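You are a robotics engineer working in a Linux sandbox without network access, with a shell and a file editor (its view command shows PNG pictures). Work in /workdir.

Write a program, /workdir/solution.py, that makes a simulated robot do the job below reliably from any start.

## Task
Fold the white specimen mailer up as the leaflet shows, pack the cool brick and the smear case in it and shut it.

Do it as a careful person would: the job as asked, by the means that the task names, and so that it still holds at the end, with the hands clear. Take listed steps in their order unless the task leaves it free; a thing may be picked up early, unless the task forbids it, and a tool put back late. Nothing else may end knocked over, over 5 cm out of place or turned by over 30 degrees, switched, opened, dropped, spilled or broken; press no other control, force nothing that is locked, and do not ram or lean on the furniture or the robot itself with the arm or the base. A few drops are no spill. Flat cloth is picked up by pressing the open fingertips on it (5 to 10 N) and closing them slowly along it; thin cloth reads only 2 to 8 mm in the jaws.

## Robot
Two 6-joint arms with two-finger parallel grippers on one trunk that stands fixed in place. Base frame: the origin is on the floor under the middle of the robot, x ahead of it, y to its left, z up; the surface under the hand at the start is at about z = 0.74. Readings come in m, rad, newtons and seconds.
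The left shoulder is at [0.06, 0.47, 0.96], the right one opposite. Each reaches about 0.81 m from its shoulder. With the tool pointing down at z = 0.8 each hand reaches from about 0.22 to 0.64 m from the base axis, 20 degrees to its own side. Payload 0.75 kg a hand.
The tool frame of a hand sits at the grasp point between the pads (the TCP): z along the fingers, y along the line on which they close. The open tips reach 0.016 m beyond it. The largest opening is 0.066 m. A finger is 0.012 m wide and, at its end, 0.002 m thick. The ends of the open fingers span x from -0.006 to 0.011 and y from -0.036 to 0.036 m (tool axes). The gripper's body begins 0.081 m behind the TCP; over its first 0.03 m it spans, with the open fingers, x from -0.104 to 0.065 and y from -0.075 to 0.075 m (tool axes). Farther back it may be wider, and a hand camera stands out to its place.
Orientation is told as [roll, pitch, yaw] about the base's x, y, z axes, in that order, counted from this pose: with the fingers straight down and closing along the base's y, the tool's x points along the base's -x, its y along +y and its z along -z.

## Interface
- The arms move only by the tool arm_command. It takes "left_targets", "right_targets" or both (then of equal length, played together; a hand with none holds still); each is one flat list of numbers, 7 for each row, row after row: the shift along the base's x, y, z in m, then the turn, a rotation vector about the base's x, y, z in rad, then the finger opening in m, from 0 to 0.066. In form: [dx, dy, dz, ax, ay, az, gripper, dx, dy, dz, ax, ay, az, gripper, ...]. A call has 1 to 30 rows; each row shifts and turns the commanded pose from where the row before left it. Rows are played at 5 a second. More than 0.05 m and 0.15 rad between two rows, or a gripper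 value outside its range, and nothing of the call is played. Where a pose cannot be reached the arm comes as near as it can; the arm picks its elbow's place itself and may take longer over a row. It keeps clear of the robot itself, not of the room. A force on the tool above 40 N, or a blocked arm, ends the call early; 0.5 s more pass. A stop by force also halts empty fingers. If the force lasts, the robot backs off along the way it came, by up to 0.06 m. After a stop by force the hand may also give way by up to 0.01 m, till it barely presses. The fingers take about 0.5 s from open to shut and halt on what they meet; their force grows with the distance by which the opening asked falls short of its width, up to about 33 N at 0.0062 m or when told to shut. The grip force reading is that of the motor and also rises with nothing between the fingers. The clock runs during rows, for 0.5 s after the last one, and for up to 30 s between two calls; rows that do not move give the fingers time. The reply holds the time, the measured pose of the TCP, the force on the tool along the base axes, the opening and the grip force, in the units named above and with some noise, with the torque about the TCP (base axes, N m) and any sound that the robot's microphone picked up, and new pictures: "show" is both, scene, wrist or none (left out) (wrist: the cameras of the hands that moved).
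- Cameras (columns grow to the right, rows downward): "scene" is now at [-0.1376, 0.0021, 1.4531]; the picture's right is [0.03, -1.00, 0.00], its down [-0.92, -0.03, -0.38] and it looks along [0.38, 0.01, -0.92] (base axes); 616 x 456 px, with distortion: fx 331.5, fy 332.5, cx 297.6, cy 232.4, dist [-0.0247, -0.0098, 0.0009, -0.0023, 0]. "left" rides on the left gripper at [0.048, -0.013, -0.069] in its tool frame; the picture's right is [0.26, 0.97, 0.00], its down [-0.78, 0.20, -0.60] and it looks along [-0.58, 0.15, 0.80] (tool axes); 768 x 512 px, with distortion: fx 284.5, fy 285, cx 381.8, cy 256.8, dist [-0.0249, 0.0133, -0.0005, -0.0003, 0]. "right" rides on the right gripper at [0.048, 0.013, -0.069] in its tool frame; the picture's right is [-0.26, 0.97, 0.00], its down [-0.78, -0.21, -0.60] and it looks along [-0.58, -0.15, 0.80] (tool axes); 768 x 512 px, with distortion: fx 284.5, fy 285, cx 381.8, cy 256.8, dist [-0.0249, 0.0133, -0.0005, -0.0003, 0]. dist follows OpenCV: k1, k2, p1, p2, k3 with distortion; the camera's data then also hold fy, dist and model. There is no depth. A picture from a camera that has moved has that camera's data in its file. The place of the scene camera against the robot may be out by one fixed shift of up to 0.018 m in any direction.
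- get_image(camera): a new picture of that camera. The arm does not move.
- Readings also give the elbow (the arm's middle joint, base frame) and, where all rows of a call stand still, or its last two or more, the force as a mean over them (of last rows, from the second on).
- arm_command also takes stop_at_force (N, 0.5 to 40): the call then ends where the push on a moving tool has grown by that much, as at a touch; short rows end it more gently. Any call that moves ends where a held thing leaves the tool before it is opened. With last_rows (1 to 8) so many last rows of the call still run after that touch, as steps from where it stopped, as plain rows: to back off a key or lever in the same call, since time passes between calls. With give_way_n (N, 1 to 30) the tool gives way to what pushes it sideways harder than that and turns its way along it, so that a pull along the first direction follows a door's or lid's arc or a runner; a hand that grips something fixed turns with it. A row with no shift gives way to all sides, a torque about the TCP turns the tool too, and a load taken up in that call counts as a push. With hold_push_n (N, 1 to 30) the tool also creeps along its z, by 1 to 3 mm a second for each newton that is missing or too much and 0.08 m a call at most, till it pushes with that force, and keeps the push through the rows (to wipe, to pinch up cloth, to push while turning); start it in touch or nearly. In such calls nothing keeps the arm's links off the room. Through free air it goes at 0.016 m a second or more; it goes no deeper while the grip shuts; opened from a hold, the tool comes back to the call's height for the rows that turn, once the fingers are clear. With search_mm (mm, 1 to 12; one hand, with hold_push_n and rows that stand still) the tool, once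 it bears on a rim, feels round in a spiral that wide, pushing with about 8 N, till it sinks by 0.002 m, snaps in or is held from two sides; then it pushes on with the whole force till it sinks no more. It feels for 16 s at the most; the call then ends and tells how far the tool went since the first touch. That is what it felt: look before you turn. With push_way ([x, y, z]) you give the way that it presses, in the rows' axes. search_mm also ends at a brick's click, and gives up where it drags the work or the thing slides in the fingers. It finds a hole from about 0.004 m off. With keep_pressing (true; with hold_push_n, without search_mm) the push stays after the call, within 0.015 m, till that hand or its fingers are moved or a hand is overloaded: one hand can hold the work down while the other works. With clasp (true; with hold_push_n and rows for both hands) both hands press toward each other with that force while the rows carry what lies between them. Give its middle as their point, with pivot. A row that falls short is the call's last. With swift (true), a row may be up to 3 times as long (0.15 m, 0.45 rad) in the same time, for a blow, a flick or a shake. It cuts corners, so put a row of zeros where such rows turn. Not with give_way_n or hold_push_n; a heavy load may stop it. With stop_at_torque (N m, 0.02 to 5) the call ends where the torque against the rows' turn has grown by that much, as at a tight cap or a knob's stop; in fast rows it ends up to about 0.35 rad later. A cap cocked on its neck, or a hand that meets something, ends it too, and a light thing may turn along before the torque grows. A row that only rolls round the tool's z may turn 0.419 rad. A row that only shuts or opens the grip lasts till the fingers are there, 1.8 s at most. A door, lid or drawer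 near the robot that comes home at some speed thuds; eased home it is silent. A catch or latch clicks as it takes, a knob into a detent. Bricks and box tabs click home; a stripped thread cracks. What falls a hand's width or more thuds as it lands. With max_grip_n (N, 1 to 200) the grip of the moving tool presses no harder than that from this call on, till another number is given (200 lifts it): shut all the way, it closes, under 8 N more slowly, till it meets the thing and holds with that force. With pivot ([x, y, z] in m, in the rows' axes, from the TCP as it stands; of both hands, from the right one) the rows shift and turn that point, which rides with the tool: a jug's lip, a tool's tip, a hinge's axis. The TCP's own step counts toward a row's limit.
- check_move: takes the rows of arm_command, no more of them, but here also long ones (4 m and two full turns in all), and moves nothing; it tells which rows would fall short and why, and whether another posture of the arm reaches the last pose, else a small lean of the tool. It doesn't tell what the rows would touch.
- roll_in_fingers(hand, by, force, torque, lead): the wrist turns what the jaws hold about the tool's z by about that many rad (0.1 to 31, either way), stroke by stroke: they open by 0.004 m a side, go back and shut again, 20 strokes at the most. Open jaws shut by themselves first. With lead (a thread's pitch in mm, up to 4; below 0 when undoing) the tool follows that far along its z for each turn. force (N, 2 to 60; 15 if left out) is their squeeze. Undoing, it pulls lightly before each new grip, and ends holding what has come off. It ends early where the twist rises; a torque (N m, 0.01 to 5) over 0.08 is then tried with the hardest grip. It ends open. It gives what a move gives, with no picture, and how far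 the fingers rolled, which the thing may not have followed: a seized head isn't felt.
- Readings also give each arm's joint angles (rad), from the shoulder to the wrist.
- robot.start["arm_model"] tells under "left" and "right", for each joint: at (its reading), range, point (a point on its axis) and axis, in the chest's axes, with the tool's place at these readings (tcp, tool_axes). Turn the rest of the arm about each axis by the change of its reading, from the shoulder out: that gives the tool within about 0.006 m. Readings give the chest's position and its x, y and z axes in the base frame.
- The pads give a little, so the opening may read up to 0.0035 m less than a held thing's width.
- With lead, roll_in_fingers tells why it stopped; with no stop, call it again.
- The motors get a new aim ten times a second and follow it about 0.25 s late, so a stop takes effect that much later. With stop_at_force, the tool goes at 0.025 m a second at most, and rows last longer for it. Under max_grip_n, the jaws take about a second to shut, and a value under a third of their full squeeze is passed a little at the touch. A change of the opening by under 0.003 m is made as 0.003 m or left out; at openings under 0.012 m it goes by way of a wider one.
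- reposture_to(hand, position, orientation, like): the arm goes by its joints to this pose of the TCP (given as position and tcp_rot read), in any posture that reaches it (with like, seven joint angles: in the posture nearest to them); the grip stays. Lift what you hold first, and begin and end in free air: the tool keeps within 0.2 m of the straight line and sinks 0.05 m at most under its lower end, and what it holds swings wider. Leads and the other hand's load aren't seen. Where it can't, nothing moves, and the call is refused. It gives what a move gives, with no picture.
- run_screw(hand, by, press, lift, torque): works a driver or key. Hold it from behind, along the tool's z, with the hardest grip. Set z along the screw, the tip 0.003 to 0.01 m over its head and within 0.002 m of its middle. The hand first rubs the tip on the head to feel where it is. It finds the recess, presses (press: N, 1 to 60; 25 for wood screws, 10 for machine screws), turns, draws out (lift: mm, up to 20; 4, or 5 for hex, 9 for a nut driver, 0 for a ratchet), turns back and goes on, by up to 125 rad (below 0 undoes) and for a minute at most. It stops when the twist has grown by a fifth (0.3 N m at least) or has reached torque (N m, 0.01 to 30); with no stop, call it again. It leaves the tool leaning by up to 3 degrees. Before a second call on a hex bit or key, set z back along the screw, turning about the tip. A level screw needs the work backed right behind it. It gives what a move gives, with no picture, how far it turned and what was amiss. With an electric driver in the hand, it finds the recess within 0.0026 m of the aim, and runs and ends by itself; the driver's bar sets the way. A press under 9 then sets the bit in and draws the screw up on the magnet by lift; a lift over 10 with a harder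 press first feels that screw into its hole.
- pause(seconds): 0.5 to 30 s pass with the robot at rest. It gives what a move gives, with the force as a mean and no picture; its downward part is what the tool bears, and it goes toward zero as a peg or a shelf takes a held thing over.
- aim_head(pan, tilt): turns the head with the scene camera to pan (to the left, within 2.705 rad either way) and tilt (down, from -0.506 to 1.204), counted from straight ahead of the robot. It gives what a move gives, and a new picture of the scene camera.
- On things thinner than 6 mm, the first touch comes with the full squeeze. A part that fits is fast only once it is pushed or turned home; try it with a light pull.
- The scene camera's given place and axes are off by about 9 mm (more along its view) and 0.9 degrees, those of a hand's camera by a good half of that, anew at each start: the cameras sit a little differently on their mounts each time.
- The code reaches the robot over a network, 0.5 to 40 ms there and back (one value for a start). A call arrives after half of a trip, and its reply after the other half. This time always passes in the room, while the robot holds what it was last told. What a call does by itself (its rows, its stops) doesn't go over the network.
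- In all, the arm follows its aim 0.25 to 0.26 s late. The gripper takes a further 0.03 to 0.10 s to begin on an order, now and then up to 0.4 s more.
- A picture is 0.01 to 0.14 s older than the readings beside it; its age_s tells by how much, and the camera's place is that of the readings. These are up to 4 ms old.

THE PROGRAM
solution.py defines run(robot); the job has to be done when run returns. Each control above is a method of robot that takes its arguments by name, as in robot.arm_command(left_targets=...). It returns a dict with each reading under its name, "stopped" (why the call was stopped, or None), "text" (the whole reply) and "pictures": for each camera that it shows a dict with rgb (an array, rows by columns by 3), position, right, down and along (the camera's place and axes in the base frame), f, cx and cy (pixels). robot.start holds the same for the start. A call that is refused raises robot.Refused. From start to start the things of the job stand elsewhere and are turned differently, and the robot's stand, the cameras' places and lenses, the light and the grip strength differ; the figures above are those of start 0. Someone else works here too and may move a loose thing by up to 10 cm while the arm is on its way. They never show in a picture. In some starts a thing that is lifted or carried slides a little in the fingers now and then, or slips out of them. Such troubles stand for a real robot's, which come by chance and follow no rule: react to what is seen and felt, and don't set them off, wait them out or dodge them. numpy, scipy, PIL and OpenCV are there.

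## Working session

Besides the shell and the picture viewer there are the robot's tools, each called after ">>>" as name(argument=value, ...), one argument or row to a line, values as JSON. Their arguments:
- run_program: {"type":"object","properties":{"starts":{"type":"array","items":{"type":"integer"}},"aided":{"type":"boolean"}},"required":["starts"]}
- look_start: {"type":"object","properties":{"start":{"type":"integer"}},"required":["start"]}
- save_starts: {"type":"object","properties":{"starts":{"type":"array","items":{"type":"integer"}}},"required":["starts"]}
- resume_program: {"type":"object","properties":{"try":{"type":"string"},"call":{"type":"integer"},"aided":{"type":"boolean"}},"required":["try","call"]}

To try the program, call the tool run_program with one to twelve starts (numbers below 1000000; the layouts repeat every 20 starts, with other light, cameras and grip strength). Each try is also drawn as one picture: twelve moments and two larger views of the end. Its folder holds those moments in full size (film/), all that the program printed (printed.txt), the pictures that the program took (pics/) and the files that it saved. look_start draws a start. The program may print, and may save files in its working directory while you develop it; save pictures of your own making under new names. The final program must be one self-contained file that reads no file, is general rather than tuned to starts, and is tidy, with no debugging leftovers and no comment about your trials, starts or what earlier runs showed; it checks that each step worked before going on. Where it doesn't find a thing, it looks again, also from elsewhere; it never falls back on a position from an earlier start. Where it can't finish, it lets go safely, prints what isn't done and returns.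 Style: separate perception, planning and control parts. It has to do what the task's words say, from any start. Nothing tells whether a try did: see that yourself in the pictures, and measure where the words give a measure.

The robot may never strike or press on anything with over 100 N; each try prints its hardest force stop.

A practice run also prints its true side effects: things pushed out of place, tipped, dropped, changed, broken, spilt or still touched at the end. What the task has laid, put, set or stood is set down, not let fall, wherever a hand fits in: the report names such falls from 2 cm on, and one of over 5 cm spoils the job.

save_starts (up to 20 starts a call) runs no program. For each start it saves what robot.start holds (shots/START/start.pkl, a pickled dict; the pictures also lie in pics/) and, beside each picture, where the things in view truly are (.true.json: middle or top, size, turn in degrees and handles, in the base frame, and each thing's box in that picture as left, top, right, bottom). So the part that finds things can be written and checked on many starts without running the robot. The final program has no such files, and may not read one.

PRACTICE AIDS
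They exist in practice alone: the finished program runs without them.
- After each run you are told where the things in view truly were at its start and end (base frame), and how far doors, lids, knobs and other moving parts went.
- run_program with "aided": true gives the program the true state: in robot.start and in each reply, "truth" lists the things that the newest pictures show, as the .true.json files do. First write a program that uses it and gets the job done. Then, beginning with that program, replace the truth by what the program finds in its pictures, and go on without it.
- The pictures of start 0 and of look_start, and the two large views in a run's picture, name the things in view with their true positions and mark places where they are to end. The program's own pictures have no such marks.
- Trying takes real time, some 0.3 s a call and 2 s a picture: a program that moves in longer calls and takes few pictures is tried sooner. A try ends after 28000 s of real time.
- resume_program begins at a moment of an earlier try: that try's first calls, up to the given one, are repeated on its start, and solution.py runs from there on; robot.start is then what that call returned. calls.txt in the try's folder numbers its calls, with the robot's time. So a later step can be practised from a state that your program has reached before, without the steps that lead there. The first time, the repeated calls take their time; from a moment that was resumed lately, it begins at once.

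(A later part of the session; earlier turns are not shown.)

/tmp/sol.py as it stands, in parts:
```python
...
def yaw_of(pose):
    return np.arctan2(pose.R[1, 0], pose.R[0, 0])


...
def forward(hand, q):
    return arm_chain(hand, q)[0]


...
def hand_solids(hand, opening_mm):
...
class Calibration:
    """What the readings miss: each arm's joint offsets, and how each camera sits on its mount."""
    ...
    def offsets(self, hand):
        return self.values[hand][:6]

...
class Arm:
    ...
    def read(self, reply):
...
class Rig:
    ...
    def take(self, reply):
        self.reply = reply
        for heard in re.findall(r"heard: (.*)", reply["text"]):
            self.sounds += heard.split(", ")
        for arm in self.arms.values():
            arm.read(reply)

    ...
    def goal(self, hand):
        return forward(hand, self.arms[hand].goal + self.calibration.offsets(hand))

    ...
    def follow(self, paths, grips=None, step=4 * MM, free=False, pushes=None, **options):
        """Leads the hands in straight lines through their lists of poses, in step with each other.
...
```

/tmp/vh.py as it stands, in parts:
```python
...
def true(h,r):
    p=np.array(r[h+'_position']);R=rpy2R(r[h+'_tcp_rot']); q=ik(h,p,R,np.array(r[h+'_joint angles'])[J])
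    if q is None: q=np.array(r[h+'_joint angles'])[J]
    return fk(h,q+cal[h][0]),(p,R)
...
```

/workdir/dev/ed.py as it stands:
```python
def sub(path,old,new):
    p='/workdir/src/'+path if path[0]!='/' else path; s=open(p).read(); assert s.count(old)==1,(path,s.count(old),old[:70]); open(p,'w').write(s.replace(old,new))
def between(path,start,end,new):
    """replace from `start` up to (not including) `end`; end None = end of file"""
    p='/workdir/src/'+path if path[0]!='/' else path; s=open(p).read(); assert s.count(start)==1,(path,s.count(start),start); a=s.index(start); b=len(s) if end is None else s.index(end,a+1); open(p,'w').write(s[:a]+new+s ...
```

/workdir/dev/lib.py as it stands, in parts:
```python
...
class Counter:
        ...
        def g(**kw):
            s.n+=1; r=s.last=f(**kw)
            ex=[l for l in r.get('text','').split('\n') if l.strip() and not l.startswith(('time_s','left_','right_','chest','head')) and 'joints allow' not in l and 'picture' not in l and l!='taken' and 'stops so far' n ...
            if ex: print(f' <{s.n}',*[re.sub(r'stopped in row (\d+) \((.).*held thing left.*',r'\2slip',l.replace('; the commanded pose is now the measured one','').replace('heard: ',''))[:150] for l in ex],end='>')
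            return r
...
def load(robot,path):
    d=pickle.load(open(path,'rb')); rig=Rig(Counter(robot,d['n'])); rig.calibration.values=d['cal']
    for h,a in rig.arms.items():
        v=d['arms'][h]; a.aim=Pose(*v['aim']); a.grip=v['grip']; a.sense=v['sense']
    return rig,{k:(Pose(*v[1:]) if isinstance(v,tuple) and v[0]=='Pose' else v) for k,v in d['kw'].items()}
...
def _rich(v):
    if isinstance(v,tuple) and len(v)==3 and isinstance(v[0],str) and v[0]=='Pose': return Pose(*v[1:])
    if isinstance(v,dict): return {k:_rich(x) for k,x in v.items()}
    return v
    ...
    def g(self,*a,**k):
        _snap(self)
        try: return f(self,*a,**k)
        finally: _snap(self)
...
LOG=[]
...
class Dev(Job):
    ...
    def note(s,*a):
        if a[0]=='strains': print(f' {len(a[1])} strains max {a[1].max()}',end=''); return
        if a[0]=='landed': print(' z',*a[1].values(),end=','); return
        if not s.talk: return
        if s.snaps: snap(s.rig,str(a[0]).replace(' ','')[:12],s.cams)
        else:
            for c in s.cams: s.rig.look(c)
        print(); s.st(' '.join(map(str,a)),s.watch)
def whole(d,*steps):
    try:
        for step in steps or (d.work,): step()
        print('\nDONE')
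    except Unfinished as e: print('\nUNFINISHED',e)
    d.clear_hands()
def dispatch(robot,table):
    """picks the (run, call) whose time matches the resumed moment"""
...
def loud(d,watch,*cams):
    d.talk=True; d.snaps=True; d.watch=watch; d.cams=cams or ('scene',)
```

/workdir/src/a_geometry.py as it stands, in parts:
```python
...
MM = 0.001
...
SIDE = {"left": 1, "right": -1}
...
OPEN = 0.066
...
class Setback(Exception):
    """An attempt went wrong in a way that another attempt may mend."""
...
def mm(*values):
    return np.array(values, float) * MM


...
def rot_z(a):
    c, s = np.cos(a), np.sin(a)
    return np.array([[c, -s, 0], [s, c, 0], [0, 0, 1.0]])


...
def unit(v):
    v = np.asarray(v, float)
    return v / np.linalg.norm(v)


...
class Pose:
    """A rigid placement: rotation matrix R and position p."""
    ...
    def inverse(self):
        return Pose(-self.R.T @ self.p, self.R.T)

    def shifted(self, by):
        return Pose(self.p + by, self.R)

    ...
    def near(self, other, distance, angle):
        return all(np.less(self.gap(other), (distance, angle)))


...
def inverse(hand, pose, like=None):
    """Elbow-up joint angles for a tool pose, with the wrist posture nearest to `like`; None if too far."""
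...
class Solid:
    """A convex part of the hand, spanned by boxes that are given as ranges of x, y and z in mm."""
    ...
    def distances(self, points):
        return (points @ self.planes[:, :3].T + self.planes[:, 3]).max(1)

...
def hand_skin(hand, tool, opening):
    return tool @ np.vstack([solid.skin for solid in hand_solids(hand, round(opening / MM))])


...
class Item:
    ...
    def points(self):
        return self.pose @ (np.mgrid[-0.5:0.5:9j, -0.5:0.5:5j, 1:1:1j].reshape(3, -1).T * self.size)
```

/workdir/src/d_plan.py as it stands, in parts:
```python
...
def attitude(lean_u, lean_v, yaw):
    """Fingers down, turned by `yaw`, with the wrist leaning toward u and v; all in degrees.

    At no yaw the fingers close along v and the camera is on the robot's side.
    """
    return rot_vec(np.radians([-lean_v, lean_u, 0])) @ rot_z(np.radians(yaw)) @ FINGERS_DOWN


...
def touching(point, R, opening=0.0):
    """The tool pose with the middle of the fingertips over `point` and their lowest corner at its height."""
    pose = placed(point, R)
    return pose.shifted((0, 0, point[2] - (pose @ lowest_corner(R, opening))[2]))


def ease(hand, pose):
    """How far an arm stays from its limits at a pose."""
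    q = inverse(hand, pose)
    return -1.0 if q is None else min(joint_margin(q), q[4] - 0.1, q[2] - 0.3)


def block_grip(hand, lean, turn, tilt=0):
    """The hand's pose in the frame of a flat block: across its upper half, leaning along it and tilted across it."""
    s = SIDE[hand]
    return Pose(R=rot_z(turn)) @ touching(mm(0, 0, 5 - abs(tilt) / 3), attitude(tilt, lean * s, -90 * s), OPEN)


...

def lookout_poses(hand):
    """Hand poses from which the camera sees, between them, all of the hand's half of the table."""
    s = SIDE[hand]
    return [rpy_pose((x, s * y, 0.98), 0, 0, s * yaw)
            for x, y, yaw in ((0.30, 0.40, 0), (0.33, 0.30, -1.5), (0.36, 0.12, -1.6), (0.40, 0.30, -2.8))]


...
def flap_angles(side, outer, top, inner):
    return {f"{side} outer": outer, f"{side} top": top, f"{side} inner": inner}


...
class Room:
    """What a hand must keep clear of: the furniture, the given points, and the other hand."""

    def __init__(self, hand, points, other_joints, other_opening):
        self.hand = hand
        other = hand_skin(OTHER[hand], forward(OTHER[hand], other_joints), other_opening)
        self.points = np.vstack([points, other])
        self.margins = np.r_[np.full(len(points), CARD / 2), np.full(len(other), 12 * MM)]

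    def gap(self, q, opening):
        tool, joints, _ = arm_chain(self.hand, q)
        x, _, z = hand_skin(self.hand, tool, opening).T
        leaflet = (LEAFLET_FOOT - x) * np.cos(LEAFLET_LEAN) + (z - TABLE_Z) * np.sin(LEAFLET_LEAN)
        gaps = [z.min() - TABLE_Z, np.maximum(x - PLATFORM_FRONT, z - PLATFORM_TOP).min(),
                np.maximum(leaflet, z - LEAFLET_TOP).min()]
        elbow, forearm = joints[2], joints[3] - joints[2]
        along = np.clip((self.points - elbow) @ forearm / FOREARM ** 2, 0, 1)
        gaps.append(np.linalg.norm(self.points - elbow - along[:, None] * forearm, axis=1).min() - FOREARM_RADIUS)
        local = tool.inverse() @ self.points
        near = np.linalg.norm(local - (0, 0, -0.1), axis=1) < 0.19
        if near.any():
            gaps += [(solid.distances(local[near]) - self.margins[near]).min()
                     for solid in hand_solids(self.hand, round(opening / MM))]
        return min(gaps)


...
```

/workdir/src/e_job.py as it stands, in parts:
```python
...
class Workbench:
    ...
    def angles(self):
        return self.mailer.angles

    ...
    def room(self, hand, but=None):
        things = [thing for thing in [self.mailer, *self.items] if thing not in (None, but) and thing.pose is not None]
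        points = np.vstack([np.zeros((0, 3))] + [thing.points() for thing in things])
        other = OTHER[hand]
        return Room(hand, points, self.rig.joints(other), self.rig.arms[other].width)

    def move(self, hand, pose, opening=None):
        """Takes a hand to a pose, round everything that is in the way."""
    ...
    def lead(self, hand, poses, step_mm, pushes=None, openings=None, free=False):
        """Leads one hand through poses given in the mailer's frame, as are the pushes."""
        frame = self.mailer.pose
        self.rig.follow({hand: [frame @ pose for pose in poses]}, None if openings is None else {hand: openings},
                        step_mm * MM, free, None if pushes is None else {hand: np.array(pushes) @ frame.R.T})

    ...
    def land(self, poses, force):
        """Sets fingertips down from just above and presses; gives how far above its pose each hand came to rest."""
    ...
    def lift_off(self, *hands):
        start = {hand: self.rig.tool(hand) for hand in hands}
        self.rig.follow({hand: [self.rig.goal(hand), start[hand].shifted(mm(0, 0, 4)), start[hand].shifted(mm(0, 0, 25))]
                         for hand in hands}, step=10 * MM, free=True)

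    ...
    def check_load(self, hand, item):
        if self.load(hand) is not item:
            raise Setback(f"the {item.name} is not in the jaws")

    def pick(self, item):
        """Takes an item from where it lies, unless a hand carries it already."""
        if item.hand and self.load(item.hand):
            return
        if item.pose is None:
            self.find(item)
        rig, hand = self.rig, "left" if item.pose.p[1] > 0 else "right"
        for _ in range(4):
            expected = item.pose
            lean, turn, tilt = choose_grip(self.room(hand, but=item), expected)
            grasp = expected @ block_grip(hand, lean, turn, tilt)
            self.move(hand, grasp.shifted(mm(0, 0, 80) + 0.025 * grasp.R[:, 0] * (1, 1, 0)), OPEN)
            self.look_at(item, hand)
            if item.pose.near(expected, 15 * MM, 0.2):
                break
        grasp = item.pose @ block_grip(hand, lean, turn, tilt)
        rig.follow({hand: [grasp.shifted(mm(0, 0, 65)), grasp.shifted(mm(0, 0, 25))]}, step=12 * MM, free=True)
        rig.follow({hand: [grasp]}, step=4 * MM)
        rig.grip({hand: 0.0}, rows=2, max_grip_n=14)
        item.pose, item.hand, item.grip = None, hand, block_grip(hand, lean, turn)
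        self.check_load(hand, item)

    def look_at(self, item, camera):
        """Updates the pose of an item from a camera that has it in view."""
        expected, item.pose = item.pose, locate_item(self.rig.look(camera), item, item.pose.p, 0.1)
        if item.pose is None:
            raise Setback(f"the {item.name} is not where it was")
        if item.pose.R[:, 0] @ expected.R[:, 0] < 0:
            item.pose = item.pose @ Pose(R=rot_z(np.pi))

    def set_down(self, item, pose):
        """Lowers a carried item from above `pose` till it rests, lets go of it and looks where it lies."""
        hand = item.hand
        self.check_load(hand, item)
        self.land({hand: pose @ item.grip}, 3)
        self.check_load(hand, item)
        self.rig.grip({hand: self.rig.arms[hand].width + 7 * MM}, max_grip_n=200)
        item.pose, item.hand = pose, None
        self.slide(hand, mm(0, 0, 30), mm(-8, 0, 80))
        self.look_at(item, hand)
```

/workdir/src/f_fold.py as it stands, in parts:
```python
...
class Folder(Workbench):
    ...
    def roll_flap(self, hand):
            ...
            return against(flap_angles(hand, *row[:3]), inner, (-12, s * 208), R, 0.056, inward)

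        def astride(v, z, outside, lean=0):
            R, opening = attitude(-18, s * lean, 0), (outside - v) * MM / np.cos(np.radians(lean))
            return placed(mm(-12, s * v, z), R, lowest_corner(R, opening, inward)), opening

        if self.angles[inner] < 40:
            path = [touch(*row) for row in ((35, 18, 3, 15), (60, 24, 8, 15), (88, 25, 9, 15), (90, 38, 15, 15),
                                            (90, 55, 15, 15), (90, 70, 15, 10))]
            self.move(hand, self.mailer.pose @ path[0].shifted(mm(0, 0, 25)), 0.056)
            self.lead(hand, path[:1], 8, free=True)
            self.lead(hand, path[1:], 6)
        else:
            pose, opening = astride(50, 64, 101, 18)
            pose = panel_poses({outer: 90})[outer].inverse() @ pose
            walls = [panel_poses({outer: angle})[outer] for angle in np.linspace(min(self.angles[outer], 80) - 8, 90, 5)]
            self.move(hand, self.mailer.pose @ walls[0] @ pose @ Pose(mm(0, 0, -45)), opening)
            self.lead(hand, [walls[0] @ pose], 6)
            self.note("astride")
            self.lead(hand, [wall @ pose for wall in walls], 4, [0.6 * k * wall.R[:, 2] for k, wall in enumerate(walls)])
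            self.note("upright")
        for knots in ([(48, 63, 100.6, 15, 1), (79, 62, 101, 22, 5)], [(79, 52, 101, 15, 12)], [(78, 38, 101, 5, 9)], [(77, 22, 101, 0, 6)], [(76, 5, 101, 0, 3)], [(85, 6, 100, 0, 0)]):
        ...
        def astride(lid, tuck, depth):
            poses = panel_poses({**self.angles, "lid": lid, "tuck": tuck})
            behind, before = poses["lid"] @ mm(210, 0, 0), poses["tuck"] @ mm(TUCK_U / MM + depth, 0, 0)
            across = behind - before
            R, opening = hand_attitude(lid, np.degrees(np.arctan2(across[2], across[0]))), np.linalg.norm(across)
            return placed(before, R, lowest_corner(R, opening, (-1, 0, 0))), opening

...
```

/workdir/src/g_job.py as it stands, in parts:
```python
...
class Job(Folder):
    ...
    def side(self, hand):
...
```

```bash
cd /workdir && python3 - <<'E'
import sys; sys.path.insert(0,'dev')
from ed import *
sub('f_fold.py','''(90, 70, 15, 10))]''','''(90, 70, 15, 15))]''')
sub('f_fold.py','''            self.lead(hand, path[1:], 6)
        else:''','''            self.lead(hand, path[1:], 6)
            self.note("level")
        else:''')
E
cat > solution.py <<'E'
exec(open('/workdir/dev/lib.py').read())
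def roll(d):
    loud(d,'right','scene'); d.snaps=False; whole(d,lambda:d.side('right'))
def both(d):
    loud(d,'right','scene'); d.snaps=False; whole(d,lambda:d.side('right'),lambda:setattr(d,'watch','left'),lambda:d.side('left'))
def run(robot):
    dispatch(robot,{('071_start16',447):roll,('071_start16',425):both})
E
python3 dev/dry.py 2>&1 | grep -E "hand|platform|leaflet|table|margin|pitch|reach |dry|Error|line|UNF|DONE" | head -30
```

```text
  ! hold:193 land:171 left platform 5
  ! hold:193 land:173 left platform 4
  ! crease_front:158 lift_off:213 left platform 4
  ! close_side:333 roll_flap:367 right hand 5 body/RI=-11
  ! close_side:333 roll_flap:367 left hand 5 body/LI=-11
DONE
dry ok 382 calls 15.9 s
```

>>> resume_program(
  try="071_start16",
  call=425,
  aided=true,
)

```text
start 16: the program ran to its end; ended at 1371 s after 140 calls; force stops 0; side effects: none; picture: runs/080_start16/film.png
truly, at the start (base frame, m): white specimen mailer middle [0.357, -0.165, 0.741], turned -99.0 degrees; cool brick middle [0.434, 0.214, 0.748], turned -1.0 degrees; white specimen mailer inside top [0.361, -0.166, 0.743], turned -99.0 degrees; smear case middle [0.419, -0.454, 0.748], turned 26.0 degrees; white specimen mailer left inner wall middle [0.386, 0.024, 0.741], turned to 0.0 degrees (shut 90.0, open 0.0); white specimen mailer left wall top middle [0.381, -0.007, 0.741], turned to 0.0 degrees (shut 90.0, open 0.0); white specimen mailer left outer wall middle [0.376, -0.039, 0.741], turned to -0.0 degrees (shut 90.0, open 0.0); white specimen mailer left front ear middle [0.292, -0.034, 0.741], turned to -0.0 degrees (shut 90.0, open 0.0); white specimen mailer right inner wall middle [0.329, -0.355, 0.741], turned to 0.0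 degrees (shut 90.0, open 0.0); white specimen mailer right wall top middle [0.333, -0.324, 0.741], turned to 0.0 degrees (shut 90.0, open 0.0); white specimen mailer right back ear middle [0.422, -0.297, 0.741], turned to 0.0 degrees (shut 90.0, open 0.0); white specimen mailer left back ear middle [0.458, -0.06, 0.741], turned to 0.0 degrees (shut 90.0, open 0.0); white specimen mailer right outer wall middle [0.338, -0.292, 0.741], turned to -0.0 degrees (shut 90.0, open 0.0); white specimen mailer right lid wing middle [0.509, -0.298, 0.741], turned to 0.0 degrees (shut 90.0, open 0.0); white specimen mailer right front ear middle [0.256, -0.271, 0.741], turned to -0.0 degrees (shut 90.0, open 0.0); white specimen mailer front wall middle [0.273, -0.153, 0.741], turned to 0.0 degrees (shut 90.0, open 0.0)
truly, at the end (base frame, m): white specimen mailer middle [0.408, -0.006, 0.741], turned -96.0 degrees; cool brick middle [0.367, 0.439, 0.748], turned -61.0 degrees; white specimen mailer inside top [0.412, -0.006, 0.743], turned -96.0 degrees; smear case middle [0.419, -0.454, 0.748], turned 26.0 degrees; white specimen mailer right lid wing middle [0.484, -0.123, 0.846], turned to 1.3 degrees (shut 90.0, open 0.0); white specimen mailer right wall top middle [0.398, -0.101, 0.799], turned to 92.9 degrees (shut 90.0, open 0.0); white specimen mailer left wall top middle [0.418, 0.089, 0.799], turned to 93.8 degrees (shut 90.0, open 0.0); white specimen mailer right outer wall middle [0.398, -0.104, 0.771], turned to 89.5 degrees (shut 90.0, open 0.0); white specimen mailer left front ear middle [0.386, 0.092, 0.769], turned to 89.5 degrees (shut 90.0, open 0.0); white specimen mailer right inner wall middle [0.399, -0.097, 0.771], turned to 86.4 degrees (shut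 90.0, open 0.0); white specimen mailer left lid wing middle [0.506, 0.093, 0.845], turned to -0.1 degrees (shut 90.0, open 0.0); white specimen mailer left outer wall middle [0.418, 0.092, 0.771], turned to 89.5 degrees (shut 90.0, open 0.0); white specimen mailer left inner wall middle [0.417, 0.085, 0.771], turned to 85.5 degrees (shut 90.0, open 0.0)
truly, parts that move: white specimen mailer left inner wall turns from 90 (shut) to 0 (open) degrees: 0 at the start, 0 to 107.8 on the way, 85.5 at the end; white specimen mailer left wall top turns from 90 (shut) to 0 (open) degrees: 0 at the start, -0.3 to 98 on the way, 93.8 at the end; white specimen mailer left outer wall turns from 90 (shut) to 0 (open) degrees: -0 at the start, -4.4 to 90.5 on the way, 89.5 at the end; white specimen mailer left front ear turns from 90 (shut) to 0 (open) degrees: -0 at the start, -27.3 to 152.1 on the way, 89.5 at the end; white specimen mailer right inner wall turns from 90 (shut) to 0 (open) degrees: 0 at the start, -0.1 to 109.8 on the way, 86.4 at the end; white specimen mailer right wall top turns from 90 (shut) to 0 (open) degrees: 0 at the start, 0 to 97.7 on the way, 92.9 at the end; white specimen mailer right back ear turns from 90 (shut) to 0 (open) degrees: 0 at the start, -71.5 to 157.1 on the way, 89.5 at the end; white specimen mailer left back ear turns from 90 (shut) to 0 (open) degrees: 0 at the start, -71.5 to 154.9 on the way, 89.5 at the end
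 -8.  -89.   13.5] F[-2. -1.  3.] w16.0 RI=98.7 RO=90.2 RT=72.5 n12 [407, 2, 741] -92.0 

#449 gripped [ -8.4 -93.5  33.4] F[2. 7. 0.] w8.5 RI=109.8 RT=70.3 n12 [406, 1, 741] -92.0 
 <453 click, click>
#454 rocked [ -6.6 -98.5  31. ] F[-4. -8. 11.] w17.3 front=83.5 lid=-33.5 RI=98.2 RT=82.2 n12 [407, 0, 741] -92.0 
 #461 406 7 -1° front=88 back=91 lid=-31 RO=88 RI=95;
@461 latch right wall AGAIN: z -2.2,
#467 pressed [ -0.5 -84.5  60.6] F[-2. -2. 19.] w0.0 front=88.0 RI=86.3 RT=94.2 n12 [410, 6, 741] -91.0 

#468 pressed [ -0.5 -84.5  60.6] F[-2. -2. 19.] w0.0  n12 [410, 6, 741] -91.0 

#469 pressed [ -0.5 -84.5  60.6] F[-2. -2. 19.] w0.0  n12 [410, 6, 741] -91.0 

#470 pressed [ -0.5 -84.5  60.6] F[-2. -2. 19.] w0.0  n12 [410, 6, 741] -91.0 
 #475 406 7 -1° front=88 back=91 lid=-30 RO=88 RI=94;
@475 lift left flap: z 0.3, z 0.9,
#486 pried [-10.8 173.6  53.9] F[ 1.  2. -2.] w40.5 LI=12.7 LO=17.4 LT=15.5 RO=89.5 RT=92.9 n12 [410, 5, 741] -92.0 
 #494 401 4 -2° LO=3 LI=3;
@494 raise left wall: z 0.3, #512 397 3 -4° LO=50 LI=11 c0.83;
@512 latch left wall: z 0.5,
#521 level [-7.2 77.7 62.8] F[-2.  4.  3.] w55.8 LI=11.6 LO=90.5 LT=71.3 n12 [402, 3, 741] -95.0 

#523 k62 [-3.8 94.3 56.6] F[ 5. -4.  1.] w24.1 LI=8.7 LO=85.0 LT=91.9 n12 [402, 1, 741] -95.0 

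#525 k52 [-12.8  94.   39.6] F[-0. -1.  4.] w23.8 LBE=89.5 LFE=89.7 LI=54.2 LO=88.8 LT=98.0 n12 [402, 2, 741] -95.0 

#527 k38 [-14.7  91.2  28.8] F[-3.  1.  3.] w23.5 LI=59.8 n12 [402, 2, 741] -95.0 

#529 k22 [-12.5  89.4  19.8] F[-4.  5.  7.] w24.5 LI=62.3 n12 [402, 2, 741] -95.0 

#531 k5 [-7.2 87.4 12.1] F[-8. 10. 17.] w26.5 LI=63.5 LT=96.8 n12 [403, 1, 741] -95.0 

#533 k6 [-3.3 94.4 12.3] F[ 2. -3. -1.] w11.2 LI=107.8 LO=89.8 LT=71.0 n12 [404, 0, 741] -96.0 
 <534 lslip> <535 click, click>
#537 gripped [-6.3 94.7 33.4] F[ 3. -6. -0.] w8.5 front=89.3 LI=99.6 LT=80.7 n12 [404, 0, 741] -96.0 

#542 rocked [-7.1 97.9 30.7] F[-4.  7. 11.] w17.0 back=90.6 LI=93.8 LO=90.5 LT=86.7 lid=-35.0 n12 [405, 0, 741] -95.0 
 #549 404 -5 -5° front=89 back=91 lid=-36 LO=88 LI=91 c0.84;
@549 latch left wall AGAIN: z -2.1,
#555 pressed [ 0.  84.9 60.7] F[-5.  2. 19.] w0.0 LI=85.5 LO=89.8 LT=94.7 n12 [408, -6, 741] -96.0 

#556 pressed [ 0.  84.9 60.7] F[-5.  2. 19.] w0.0  n12 [408, -6, 741] -96.0 

#557 pressed [ 0.  84.9 60.7] F[-5.  2. 19.] w0.0  n12 [408, -6, 741] -96.0 

#558 pressed [ 0.  84.9 60.7] F[-5.  2. 19.] w0.0  n12 [408, -6, 741] -96.0 
 #563 404 -5 -5° front=89 back=91 lid=-36 LO=88 LI=92 c0.84;
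DONE
```

```bash
cd /workdir && head -20 runs/080_start16/printed.txt | grep -v '^$'
```

```text
resumed ('071_start16', 425)
@425 latch right wall: z -0.4,
#434 level [ -8.3 -76.   63.3] F[-3. -5.  4.] w55.8 back=91.3 front=82.7 LBE=92.3 LFE=90.5 RBE=93.6 RFE=91.0 RI=16.4 RO=90.5 RT=66.6 RW=1.4 n12 [406, 1, 741] -92.0 
#436 k62 [ -6.2 -92.4  58.6] F[3. 3. 1.] w24.1 front=83.5 RFE=89.4 RI=14.6 RO=84.4 RT=84.4 n12 [406, 1, 741] -92.0 
#438 k52 [ -8.8 -92.7  43.5] F[2. 2. 6.] w24.1 front=85.4 RBE=89.5 RI=52.2 RO=88.7 RT=97.0 n12 [406, 1, 741] -92.0 
#440 k38 [-13.7 -90.7  30.6] F[-3. -1.  4.] w24.1 RI=62.7 RT=97.7 n12 [406, 1, 741] -92.0 
#442 k22 [-12.9 -86.8  20.3] F[-3. -2.  4.] w24.1  n12 [406, 1, 741] -92.0 
#444 k5 [ -8.9 -85.1  13.1] F[-6. -7. 14.] w26.2 RI=64.7 RO=89.5 RT=95.7 n12 [406, 1, 741] -92.0 
#446 k6 [ -8.  -89.   13.5] F[-2. -1.  3.] w16.0 RI=98.7 RO=90.2 RT=72.5 n12 [407, 2, 741] -92.0 
#449 gripped [ -8.4 -93.5  33.4] F[2. 7. 0.] w8.5 RI=109.8 RT=70.3 n12 [406, 1, 741] -92.0 
 <453 click, click>
#454 rocked [ -6.6 -98.5  31. ] F[-4. -8. 11.] w17.3 front=83.5 lid=-33.5 RI=98.2 RT=82.2 n12 [407, 0, 741] -92.0 
```

```bash
cd /workdir && python3 - <<'E'
import sys; sys.path.insert(0,'dev')
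from ed import *
between('f_fold.py','''        for knots in ([(48, 63''','''    def has_clicked''','''        knots = [(48, 63, 100.6, 15, 1), (79, 62, 101, 22, 5), (79, 52, 101, 15, 12), (78, 38, 101, 5, 7),
                 (77, 22, 101, 0, 4), (76, 14, 101, 0, 2), (87, 12, 100, 0, 0)]
        poses, openings = zip(*[astride(*row[:4]) for row in knots])
        self.lead(hand, poses, 2, [(0, 0, -row[4]) for row in knots], openings)
        self.angles.update(flap_angles(hand, 90, 81, 99))
        self.note("down")

''')
E
cut -c1-420 runs/071_start8/printed.txt | head -12; sed -n 1,150p src/a_geometry.py | grep -n "PLATFORM\|LEAFLET\|JOINT_RANGE\|TIP\|FOREARM" | head -20; cat dev/dry.py
```

```text
@0 find mailer: 14 strains max 8.8
@50 find cool brick:
@51 find smear case:
@52 set cool brick aside: #54 3mm 1°; <55 left hand out of reach, approached as far as the arm can: row 6 (row 6: the arm would meet the robot's body; short by 0.006 m and 0.0 rad)>Setback while trying to set the cool brick aside: the left hand fell short

@56 set cool brick aside AGAIN: #58 0mm 0°; <59 left hand out of reach, approached as far as the arm can: row 7 (row 7: the arm would meet the robot's body; short by 0.007 m and 0.0 rad)>Setback while trying to set the cool brick aside: the left hand fell short

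@60 set cool brick aside AGAIN: #62 1mm 1°; <63 left hand out of reach, approached as far as the arm can: row 6 (row 6: the arm would meet the robot's body; short by 0.005 m and 0.0 rad)>Setback while trying to set the cool brick aside: the left hand fell short

@64 set cool brick aside AGAIN: #66 2mm 1°; <67 left hand out of reach, approached as far as the arm can: row 7 (row 7: the arm would meet the robot's body; short by 0.006 m and 0.0 rad)>Setback while trying to set the cool brick aside: the left hand fell short

21:PLATFORM_FRONT, PLATFORM_TOP = 0.201, 0.848                            # the robot's own deck, with a margin
22:LEAFLET_FOOT, LEAFLET_LEAN, LEAFLET_TOP = 0.60, np.radians(29), 1.02   # the hands stay on this side of the leaflet
24:TIP = np.array([3.5 * MM, 0, 16.5 * MM])
25:TIP_EDGES, TIP_THICKNESS = (-2 * MM, 9 * MM), 1.5 * MM
122:UPPER_ARM, FOREARM, FOREARM_RADIUS, WRIST_TO_TCP = np.array([0.05955, 0, 0.3]), 0.3, 0.045, 0.2
123:JOINT_RANGE = np.array([[-3.054, 3.054], [-1.815, 1.221], [0.035, 3.106],
141:    wrist = elbow + FOREARM * fore[:, 2]
"""dry run of solution.py on a kinematic stand-in: python3 dev/dry.py"""
import os,sys,time; os.makedirs('/tmp/dry',exist_ok=True); os.chdir('/tmp/dry')
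G={'__name__':'dry'}; exec(compile(open(sys.argv[1] if len(sys.argv)>1 else '/workdir/solution.py').read(),'solution.py','exec'),G); globals().update({k:v for k,v in G.items() if k!='__name__'})
class Mock:
    class Refused(Exception): pass
    def __init__(s): s.pose={h:parked(h) for h in HANDS}; s.w={h:OPEN for h in HANDS}; s.q={h:None for h in HANDS}; s.t=0; s.start=s.reply()
    def reply(s,**k):
        r=dict(time_s=s.t,stopped=None,text='',truth=[],pictures={},**k)
        for h in HANDS:
            q=inverse(h,s.pose[h],s.q[h]); s.q[h]=q
            r.update({h+'_position':s.pose[h].p,h+'_tcp_rot':Rotation.from_matrix(s.pose[h].R@FINGERS_DOWN).as_euler('xyz'),h+'_joint angles':np.insert(q,2,0),h+'_width':max(s.w[h],0.002),h+'_contact_force':np.zeros(3),h+'_torque':np.zeros(3),h+'_grip_force':0})
        return r
    def arm_command(s,**k):
        for h in HANDS:
            for row in np.reshape(k.get(h+'_targets',[]),(-1,7)):
                assert np.linalg.norm(row[:3])<=0.05 and np.linalg.norm(row[3:6])<=0.15
                s.pose[h]=Pose(s.pose[h].p+row[:3],rot_vec(row[3:6])@s.pose[h].R); s.w[h]=row[6]; s.q[h]=inverse(h,s.pose[h],s.q[h])
        s.t+=1; return s.reply()
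    def pause(s,**k): return s.reply()
    def aim_head(s,**k): return s.reply()
m=Mock()
Arm.SAG=Arm.DRAG=Arm.DRAG_BY_LOAD=np.zeros(6); Arm.STIFFNESS=np.full(6,1e9)
def adopt(rig):
    for h,a in rig.arms.items():
        m.pose[h]=a.aim; m.w[h]=a.grip; m.q[h]=None
    rig.take(m.reply())
    for a in rig.arms.values(): a.restart()
_res,_load=G['resume'],G['load']
def resume2(*a): rig=_res(*a); adopt(rig); return rig
def load2(*a): rig,k=_load(*a); adopt(rig); return rig,k
G['resume'],G['load']=resume2,load2
G['snap']=G['tell']=lambda *a,**k:None
Dev.measure=Dev.confirm_place=Dev.look_at=Dev.st=Dev.note=lambda *a,**k:None
L0=eval(os.environ.get('LAYOUT','((0.3375,0.004,0.04),(0.305,0.377,-2.0),(0.434,-0.285,2.06))'))
def find(s,it): it.pose=table_pose(*L0[1+s.items.index(it)])
def _sv(s): s.mailer=Mailer(table_pose(*L0[0],0.7404))
Dev.survey=_sv; Dev.find=find; Rig.look=lambda s,c:None
Dev.load=lambda s,h:next((i for i in s.items if i.hand==h),None)
_latch=Dev.latch_flap
def latch(s,h): s.rig.sounds+=['click']*2; _latch(s,h)
Dev.latch_flap=latch
_play=Rig.play
def play(s,paths,grips=None,*a,**k):
    import traceback
    where=[f'{f.name}:{f.lineno}' for f in traceback.extract_stack() if ('solution' in f.filename or 'job' in f.filename or '/f_' in f.filename or '/g_' in f.filename) and f.name not in('lead','move')][-2:]; names=' '.join(where)
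    for h,p in paths.items():
        g=np.broadcast_to((grips or {}).get(h,s.arms[h].grip),len(p)); q=np.array(p); msg=[]
        if q[:,4].min()<0.22: msg.append(f'pitch {q[:,4].min():.2f}')
        if min(map(joint_margin,q))<0.1: msg.append(f'margin {min(map(joint_margin,q)):.2f} {q[np.argmin(list(map(joint_margin,q)))]}')
        far=max(np.linalg.norm(forward(h,x)@(0,0,-0.2)-shoulder(h)) for x in q)
        if far>0.585: msg.append(f'reach {far:.3f}')
        o=OTHER[h]; og=[]
        for i,(x,w) in enumerate(zip(q,g)):
            T=forward(h,x); S=T@np.vstack([b.skin for b in hand_solids(h,round(w*1000))[2:]]); A=hand_skin(h,T,w)
            oq=paths[o][min(i,len(paths[o])-1)] if o in paths else s.joints(o); L=forward(o,oq).inverse()@A
            og.append((S[:,2].min()-0.74,np.maximum(A[:,0]-PLATFORM_FRONT,A[:,2]-PLATFORM_TOP).min(),((LEAFLET_FOOT-A[:,0])*0.87+(A[:,2]-0.74)*0.48).min(),min(b.distances(L).min() for b in hand_solids(o,round(s.arms[o].grip*1000)))-0.012))
        for n,v in zip(('table','platform','leaflet','hand'),np.min(og,0)):
            if v<0.007: msg.append(f'{n} {v*1000:.0f}')
        N=G['NOTES']
        if callable(N.get('B')) and N['B']() is not None:
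            cl=box_cloud(N['A']()); Bi=N['B']().inverse(); W={}
            for x,w in list(zip(q,g))[::2]+[(q[-1],g[-1])]:
                for kk,v in gaps(h,Bi@forward(h,x),w*1000,cl,0.4).items():
                    if "/" in kk and kk.split("/")[1] not in ("table","platform") and (kk[0]!="f" or kk.split('/')[1] in ('lid','tuck','RW','LW') and 'wing' not in names and 'lid' not in names and 'back' not in names and 'square' not in names): W[kk]=min(W.get(kk,99),v)
            msg+=[f'{k}={v:.0f}' for k,v in W.items() if v<5]
        if msg: print('\n  !',names,h,*msg,end='')
    return _play(s,paths,grips,*a,**k)
Rig.play=play
_sp=Rig.solve_path
def sp(s,hand,poses):
    try: return _sp(s,hand,poses)
    except Unfinished:
        q=s.joints(hand); print("  from",q)
        for p in poses[::max(1,len(poses)//6)]+poses[-1:]:
            q=inverse(hand,p,q); print("    ",p.p.round(3),q)
        raise
Rig.solve_path=sp
t=time.time(); G['run'](m); print('dry ok',m.t,'calls',round(time.time()-t,1),'s')
```

```bash
cd /workdir && cat > /tmp/p8.py <<'E'
exec(open('/workdir/dev/lib.py').read())
L=pickle.load(open('/workdir/runs/071_start8/log.pkl','rb')); S=pickle.load(open('/workdir/runs/071_start8/states.pkl','rb'))
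LOG.clear()
for e in L:
    if e['n'] in (55,59,63,67):
        q=e['left']['q']; T=forward('left',q); print(e['n'],T.p,q,'z',T.R[:,2],'y',T.R[:,1])
        for k,b in enumerate(hand_solids('left',66)):
            A=T@b.skin; g=np.maximum(A[:,0]-0.186,A[:,2]-0.833); i=g.argmin(); print('   ',k,round(g.min()*1000,1),A[i]*1000,b.skin[i]*1000)
d=_rich(S[54]); print(d['notes']['cool brick'].p,np.degrees(yaw_of(d['notes']['cool brick'])), Calibration.offsets)
c=Calibration(); c.values=d['cal']; print(np.degrees(c.offsets('left')))
import glob,json
for s in range(20):
    t=json.load(open(glob.glob(f'/workdir/shots/{s}/pics/*scene.true.json')[0])); t=t if isinstance(t,list) else t.get('things',t)
    print(s,[(x['name'][:5],np.round(x.get('centre',x.get('middle'))[:2],3).tolist(),x.get('yaw')) for x in t if x['name'] in('cool brick','smear case')])
E
cd /tmp && python3 /tmp/p8.py
```

```text
55 [0.22 0.33 0.81] [ 0.77  0.21  2.35 -0.1   0.96  2.64] z [-0.21  0.31 -0.93] y [-0.96 -0.25  0.13]
    0 -5.3 [180.74 330.58 816.38] [-9.3 44.3 -2.3]
    1 66.3 [252.31 349.06 786.07] [ -2.  -33.   16.5]
    2 42.7 [221.74 282.13 875.69] [ 22.  25. -81.]
    3 69.9 [252.14 364.15 902.92] [-57. -21. -87.]
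    4 55.5 [241.5  280.72 850.23] [ 36.   3. -62.]
    5 70.9 [256.95 261.52 902.85] [  38.    0. -120.]
59 [0.23 0.33 0.8 ] [ 0.76  0.24  2.34 -0.1   0.94  2.64] z [-0.21  0.31 -0.93] y [-0.96 -0.25  0.14]
    0 -4.1 [177.58 325.68 828.92] [-13.   53.7 -21.2]
    1 68.7 [254.73 349.22 778.39] [ -2.  -33.   16.5]
    2 38.5 [200.56 275.93 871.48] [ 22.  50. -81.]
    3 65.1 [234.6  359.07 898.07] [-57.   0. -87.]
    4 58.2 [244.23 280.88 842.6 ] [ 36.   3. -62.]
    5 64.8 [241.62 256.96 897.78] [  38.   19. -120.]
63 [0.23 0.33 0.8 ] [ 0.77  0.22  2.34 -0.1   0.96  2.62] z [-0.2   0.31 -0.93] y [-0.97 -0.22  0.14]
    0 -5.1 [180.88 295.85 823.63] [ 19.7  53.7 -21.2]
    1 67.6 [253.63 346.67 784.47] [ -2.  -33.   16.5]
    2 41.4 [221.01 281.16 874.42] [ 22.  25. -81.]
    3 68.2 [254.07 362.28 901.25] [-57. -21. -87.]
    4 54.7 [240.69 279.01 848.94] [ 36.   3. -62.]
    5 69.6 [255.57 259.56 901.64] [  38.    0. -120.]
67 [0.23 0.33 0.79] [ 0.77  0.25  2.34 -0.11  0.93  2.64] z [-0.21  0.31 -0.93] y [-0.96 -0.25  0.13]
    0 -6.9 [177.34 324.41 826.14] [-13.   53.7 -21.2]
    1 69.0 [254.95 347.58 776.15] [ -2.  -33.   16.5]
    2 35.7 [199.74 274.42 868.73] [ 22.  50. -81.]
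    3 62.7 [234.15 357.26 895.73] [-57.   0. -87.]
    4 57.6 [243.62 279.15 840.12] [ 36.   3. -62.]
    5 62.2 [240.52 255.11 895.22] [  38.   19. -120.]
[0.22 0.35 0.74] -81.0 <function Calibration.offsets at 0x7fa9a6621c60>
[ 0.51  0.69 -0.15 -3.71  2.22 -1.01]
0 [('cool ', [0.323, 0.256], 3.0), ('smear', [0.27, -0.364], 124.0)]
1 [('cool ', [0.315, 0.365], -10.0), ('smear', [0.269, -0.205], 66.0)]
2 [('cool ', [0.499, 0.292], -20.0), ('smear', [0.372, -0.388], -65.0)]
3 [('cool ', [0.267, 0.186], -101.0), ('smear', [0.313, -0.568], 140.0)]
4 [('cool ', [0.434, 0.419], -84.0), ('smear', [0.369, -0.388], 101.0)]
5 [('cool ', [0.347, 0.246], -126.0), ('smear', [0.437, -0.31], 123.0)]
6 [('cool ', [0.366, 0.44], -18.0), ('smear', [0.342, -0.222], 19.0)]
7 [('cool ', [0.271, 0.16], 122.0), ('smear', [0.465, -0.397], 137.0)]
8 [('cool ', [0.23, 0.35], -82.0), ('smear', [0.459, -0.21], -139.0)]
9 [('cool ', [0.395, 0.396], 88.0), ('smear', [0.449, -0.25], -138.0)]
10 [('cool ', [0.456, 0.178], -4.0), ('smear', [0.233, -0.435], -73.0)]
11 [('cool ', [0.508, 0.377], -9.0), ('smear', [0.465, -0.331], -63.0)]
12 [('cool ', [0.305, 0.377], -115.0), ('smear', [0.434, -0.285], 118.0)]
13 [('cool ', [0.367, 0.351], 105.0), ('smear', [0.52, -0.235], 52.0)]
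14 [('cool ', [0.362, 0.418], -9.0), ('smear', [0.296, -0.359], -59.0)]
15 [('cool ', [0.514, 0.294], -173.0), ('smear', [0.393, -0.319], 136.0)]
16 [('cool ', [0.434, 0.214], -1.0), ('smear', [0.419, -0.454], 26.0)]
17 [('cool ', [0.379, 0.278], -39.0), ('smear', [0.309, -0.39], -35.0)]
18 [('cool ', [0.354, 0.312], -92.0), ('smear', [0.352, -0.381], -63.0)]
19 [('cool ', [0.399, 0.341], -61.0), ('smear', [0.315, -0.298], -8.0)]
```

View /workdir/runs/071_start8/film.png

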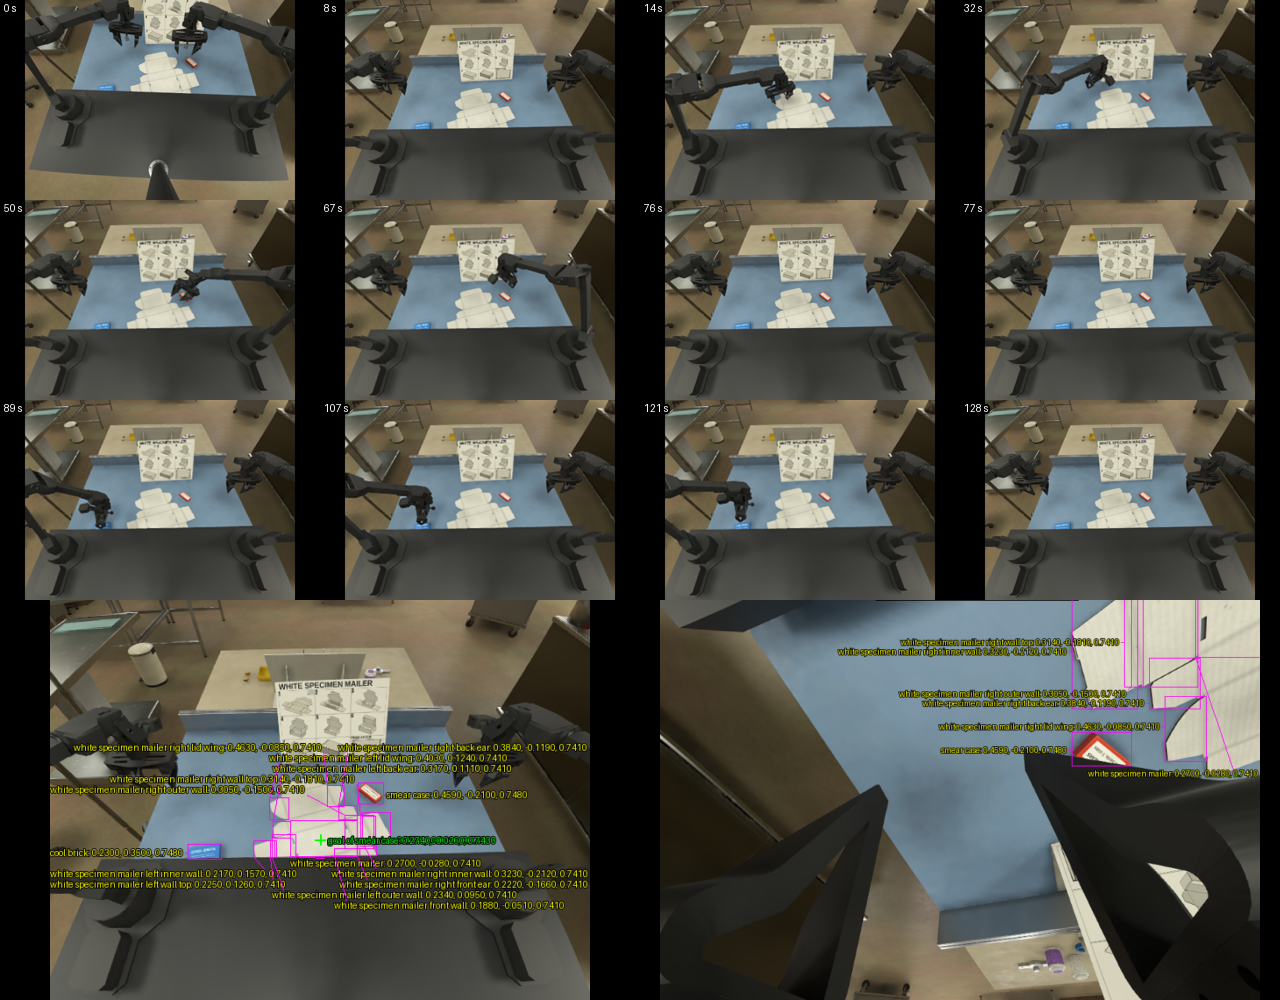

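```bash
cd /workdir && python3 - <<'E'
import sys; sys.path.insert(0,'dev')
from ed import *
between('d_plan.py','def block_grip','def lookout_poses','''def block_grips(hand):
    """A hand's poses in the frame of a flat block: across its upper half, leaning along it."""
    s = SIDE[hand]
    return [Pose(R=rot_z(turn)) @ touching(mm(0, 0, 4.5), attitude(0, lean * s, -90 * s), OPEN)
            for lean in (16, 24, 8, 3) for turn in (-np.pi / 2, np.pi / 2)]


def fingertip_poses(hand):
    """A shut hand's poses with its tip on the origin."""
    s = SIDE[hand]
    return [touching(np.zeros(3), attitude(lean_u, lean_v * s, -90 * s)) for lean_u in (0, 15, -15, 30, -30, 42) for lean_v in (10, 30)]


def easiest(room, frame, poses, opening):
    """Of poses given in a frame, the first that is easy for the arm and keeps the hand clear; None if none will do."""
    def comfort(pose):
        pose = frame @ pose
        reach = min(0.25, *(ease(room.hand, pose.shifted((0, 0, z))) for z in (0, 0.08)))
        return reach if reach > 0 and room.gap(inverse(room.hand, pose), opening) > 0 else 0

    best = max(poses, key=comfort)
    return best if comfort(best) > 0.06 else None


''')
sub('d_plan.py','''    def __init__(self, hand, points, other_joints, other_opening):
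        self.hand = hand
''','''    def __init__(self, hand, points, other_joints, other_opening, load=None):
        self.hand = hand
        self.carried = [load.solid()] if load else []
''')
sub('d_plan.py','''"""What a hand must keep clear of:''','''"""What a hand and its load must keep clear of:''')
sub('d_plan.py','''        x, _, z = hand_skin(self.hand, tool, opening).T
''','''        solids = hand_solids(self.hand, round(opening / MM)) + self.carried
        x, _, z = (tool @ np.vstack([solid.skin for solid in solids])).T
''')
sub('d_plan.py','''            gaps += [(solid.distances(local[near]) - self.margins[near]).min()
                     for solid in hand_solids(self.hand, round(opening / MM))]''','''            gaps += [(solid.distances(local[near]) - self.margins[near]).min() for solid in solids]''')
sub('a_geometry.py','''.reshape(3, -1).T * self.size)''','''.reshape(3, -1).T * self.size)

    def solid(self):
        """The carried item as a part of the hand."""
        corners = self.grip.inverse() @ (np.mgrid[-0.5:0.5:2j, -0.5:0.5:2j, 0:1:2j].reshape(3, -1).T * self.size)
        return Solid(*corners[:, :, None] / MM)''')
sub('e_job.py','self.rig.arms[other].width)','self.rig.arms[other].width, self.load(hand))')
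between('e_job.py','''        rig, hand = self.rig, "left" if item.pose''','''    def look_at''','''        rig, hand = self.rig, "left" if item.pose.p[1] > 0 else "right"
        grip = self.reach_over(item, hand)
        grasp = item.pose @ grip
        rig.follow({hand: [grasp.shifted(mm(0, 0, 65)), grasp.shifted(mm(0, 0, 25))]}, step=12 * MM, free=True)
        rig.follow({hand: [grasp]}, step=4 * MM)
        rig.grip({hand: 0.0}, rows=2, max_grip_n=14)
        item.pose, item.hand, item.grip = None, hand, grip
        self.check_load(hand, item)

    def reach_over(self, item, hand):
        """Brings the open hand over an item, following it if it is found elsewhere; gives the grip to take."""
        for _ in range(6):
            expected = item.pose
            grip = easiest(self.room(hand, but=item), expected, block_grips(hand), OPEN)
            if grip is None:
                self.nudge(item, hand)
                continue
            grasp = expected @ grip
            self.move(hand, grasp.shifted(mm(0, 0, 80) + 0.025 * grasp.R[:, 0] * (1, 1, 0)), OPEN)
            self.look_at(item, hand)
            if item.pose.near(expected, 10 * MM, 0.2):
                return grip
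        raise Setback(f"the {hand} hand finds no grip on the {item.name}")

    def nudge(self, item, hand):
        """Drags an item that lies too cramped for the jaws toward open table, with a fingertip on its top."""
        top = Pose(item.pose @ (0, 0, item.size[2]))
        touch = easiest(self.room(hand, but=item), top, fingertip_poses(hand), 0.0)
        if touch is None:
            raise Setback(f"the {hand} hand cannot get at the {item.name}")
        way = unit(((0.38, 0.4 * SIDE[hand], 0) - top.p) * (1, 1, 0))
        self.move(hand, (top @ touch).shifted(mm(0, 0, 30)), 0.0)
        self.land({hand: top @ touch}, 5)
        self.rig.follow({hand: [self.rig.goal(hand).shifted(0.06 * way)]}, step=5 * MM, pushes={hand: 2 * way - (0, 0, 5)})
        item.pose = item.pose.shifted(0.06 * way)
        self.lift_off(hand)

''')
E
grep -n "choose_grip\|block_grip(" src/*.py dev/*.py; sed -n '/^def locate_item/,$p' src/b_track.py src/b_perception.py | head -70
```

```text
def locate_item(view, item, near, reach):
    """The pose of an item that lies flat within `reach` of a point at the level of its foot, or None."""
    cell, height = 1.5 * MM, item.size[2]
    us, vs = (np.arange(-r - 0.08, r + 0.08, cell) for r in np.broadcast_to(reach, 2))
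    rgb = view.top_view(Pose(near), us, vs, height)
    painted = cv2.morphologyEx(np.uint8(paint(rgb, item)), cv2.MORPH_CLOSE, np.ones((9, 9), np.uint8))
    hulls = [cv2.convexHull(c) for c in cv2.findContours(painted, cv2.RETR_EXTERNAL, cv2.CHAIN_APPROX_SIMPLE)[0]]
    shares = np.array([cv2.contourArea(hull) for hull in hulls]) * cell ** 2 / np.prod(item.size[:2])
    if not ((shares > 0.2) & (shares < 2.2)).any():
        return None
    hull = hulls[np.argmin(np.abs(shares - 1.2))]
    seen = -np.float32(rgb[..., 2] > 0.5 * np.percentile(rgb[..., 2], 95))
    cv2.fillPoly(seen, [hull], 1.0)
    column, row = hull[:, 0].mean(0).round().astype(int)
    centre, half, play = near + (us[row], vs[column], 0), 50, 24
    seen = np.pad(seen, half + play)[row:row + 2 * (half + play) + 1, column:column + 2 * (half + play) + 1]
    eye, best = view.pose.p - centre, (-np.inf, None)
    for yaw in np.radians(np.arange(-90, 90, 1.5)):
        corners = np.mgrid[-0.5:0.5:2j, -0.5:0.5:2j, 0:1:2j].reshape(3, -1).T * item.size @ rot_z(yaw).T
        corners = eye + (corners - eye) * (height - eye[2]) / (corners[:, 2:] - eye[2])
        shape = np.zeros((2 * half + 1, 2 * half + 1), np.float32)
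        cv2.fillPoly(shape, [cv2.convexHull(np.int32(16 * (corners[:, 1::-1] / cell + half)))], 1.0, shift=4)
        scores = cv2.matchTemplate(seen, shape, cv2.TM_CCORR)
        if scores.max() > best[0]:
            shift = (np.argwhere(scores > scores.max() - 10).mean(0) - play) * cell
            best = (scores.max(), Pose(centre + (*shift, 0), rot_z(yaw)))
    return best[1]


# ======================================================================================
# Perception
# ======================================================================================

class View:
    """One picture with its lens, and the pose of its camera as read and as now believed."""

    def __init__(self, camera, picture, joints=None, tool=None):
        self.camera, self.joints = camera, joints
        self.focal = np.array([picture["f"], picture.get("fy", picture["f"])], float)
        self.centre = np.array([picture["cx"], picture["cy"]], float)
        self.dist = np.array(picture.get("dist", np.zeros(5)), float)
        axes = np.array([picture["right"], picture["down"], picture["along"]], float).T
        self.read = Pose(picture["position"], Rotation.from_matrix(axes).as_matrix())
        self.mount = None if tool is None else tool.inverse() @ self.read
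        self.pose = self.expected = self.read
        self.hands = {}
        self.raw = np.asarray(picture["rgb"])

    @cached_property
    def rgb(self):
        return cv2.GaussianBlur(self.raw.astype(np.float32), (0, 0), 0.7)

    @cached_property
    def tints(self):
        """The warmth of the table and of white card in this picture."""
        spots = np.mgrid[0.2:0.65:60j, -0.45:0.45:120j, TABLE_Z:TABLE_Z:1j].reshape(3, -1).T
        colours = sample(self.rgb, self.project(spots)[None])[0]
        return tints(colours)

    def whiteness(self, rgb):
        """The brightness of card; it falls to nothing on the blue table and on brown cut edges."""
        table, card = np.exp(self.tints)
        red, blue = rgb[..., 0], rgb[..., 2]
        return np.maximum(np.minimum((red - table * blue) / max(card - table, 0.15), 2 * blue - red / card), 0)

    def shows(self, points):
        """Which points are in the picture, and behind neither the robot's deck nor a hand."""
        pixels, local = self.project(points), self.pose.inverse() @ points
        seen = ((pixels > 8) & (pixels < np.array(self.raw.shape[1::-1]) - 8)).all(1)
        seen &= np.linalg.norm(local[:, :2], axis=1) < 1.7 * local[:, 2]
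```

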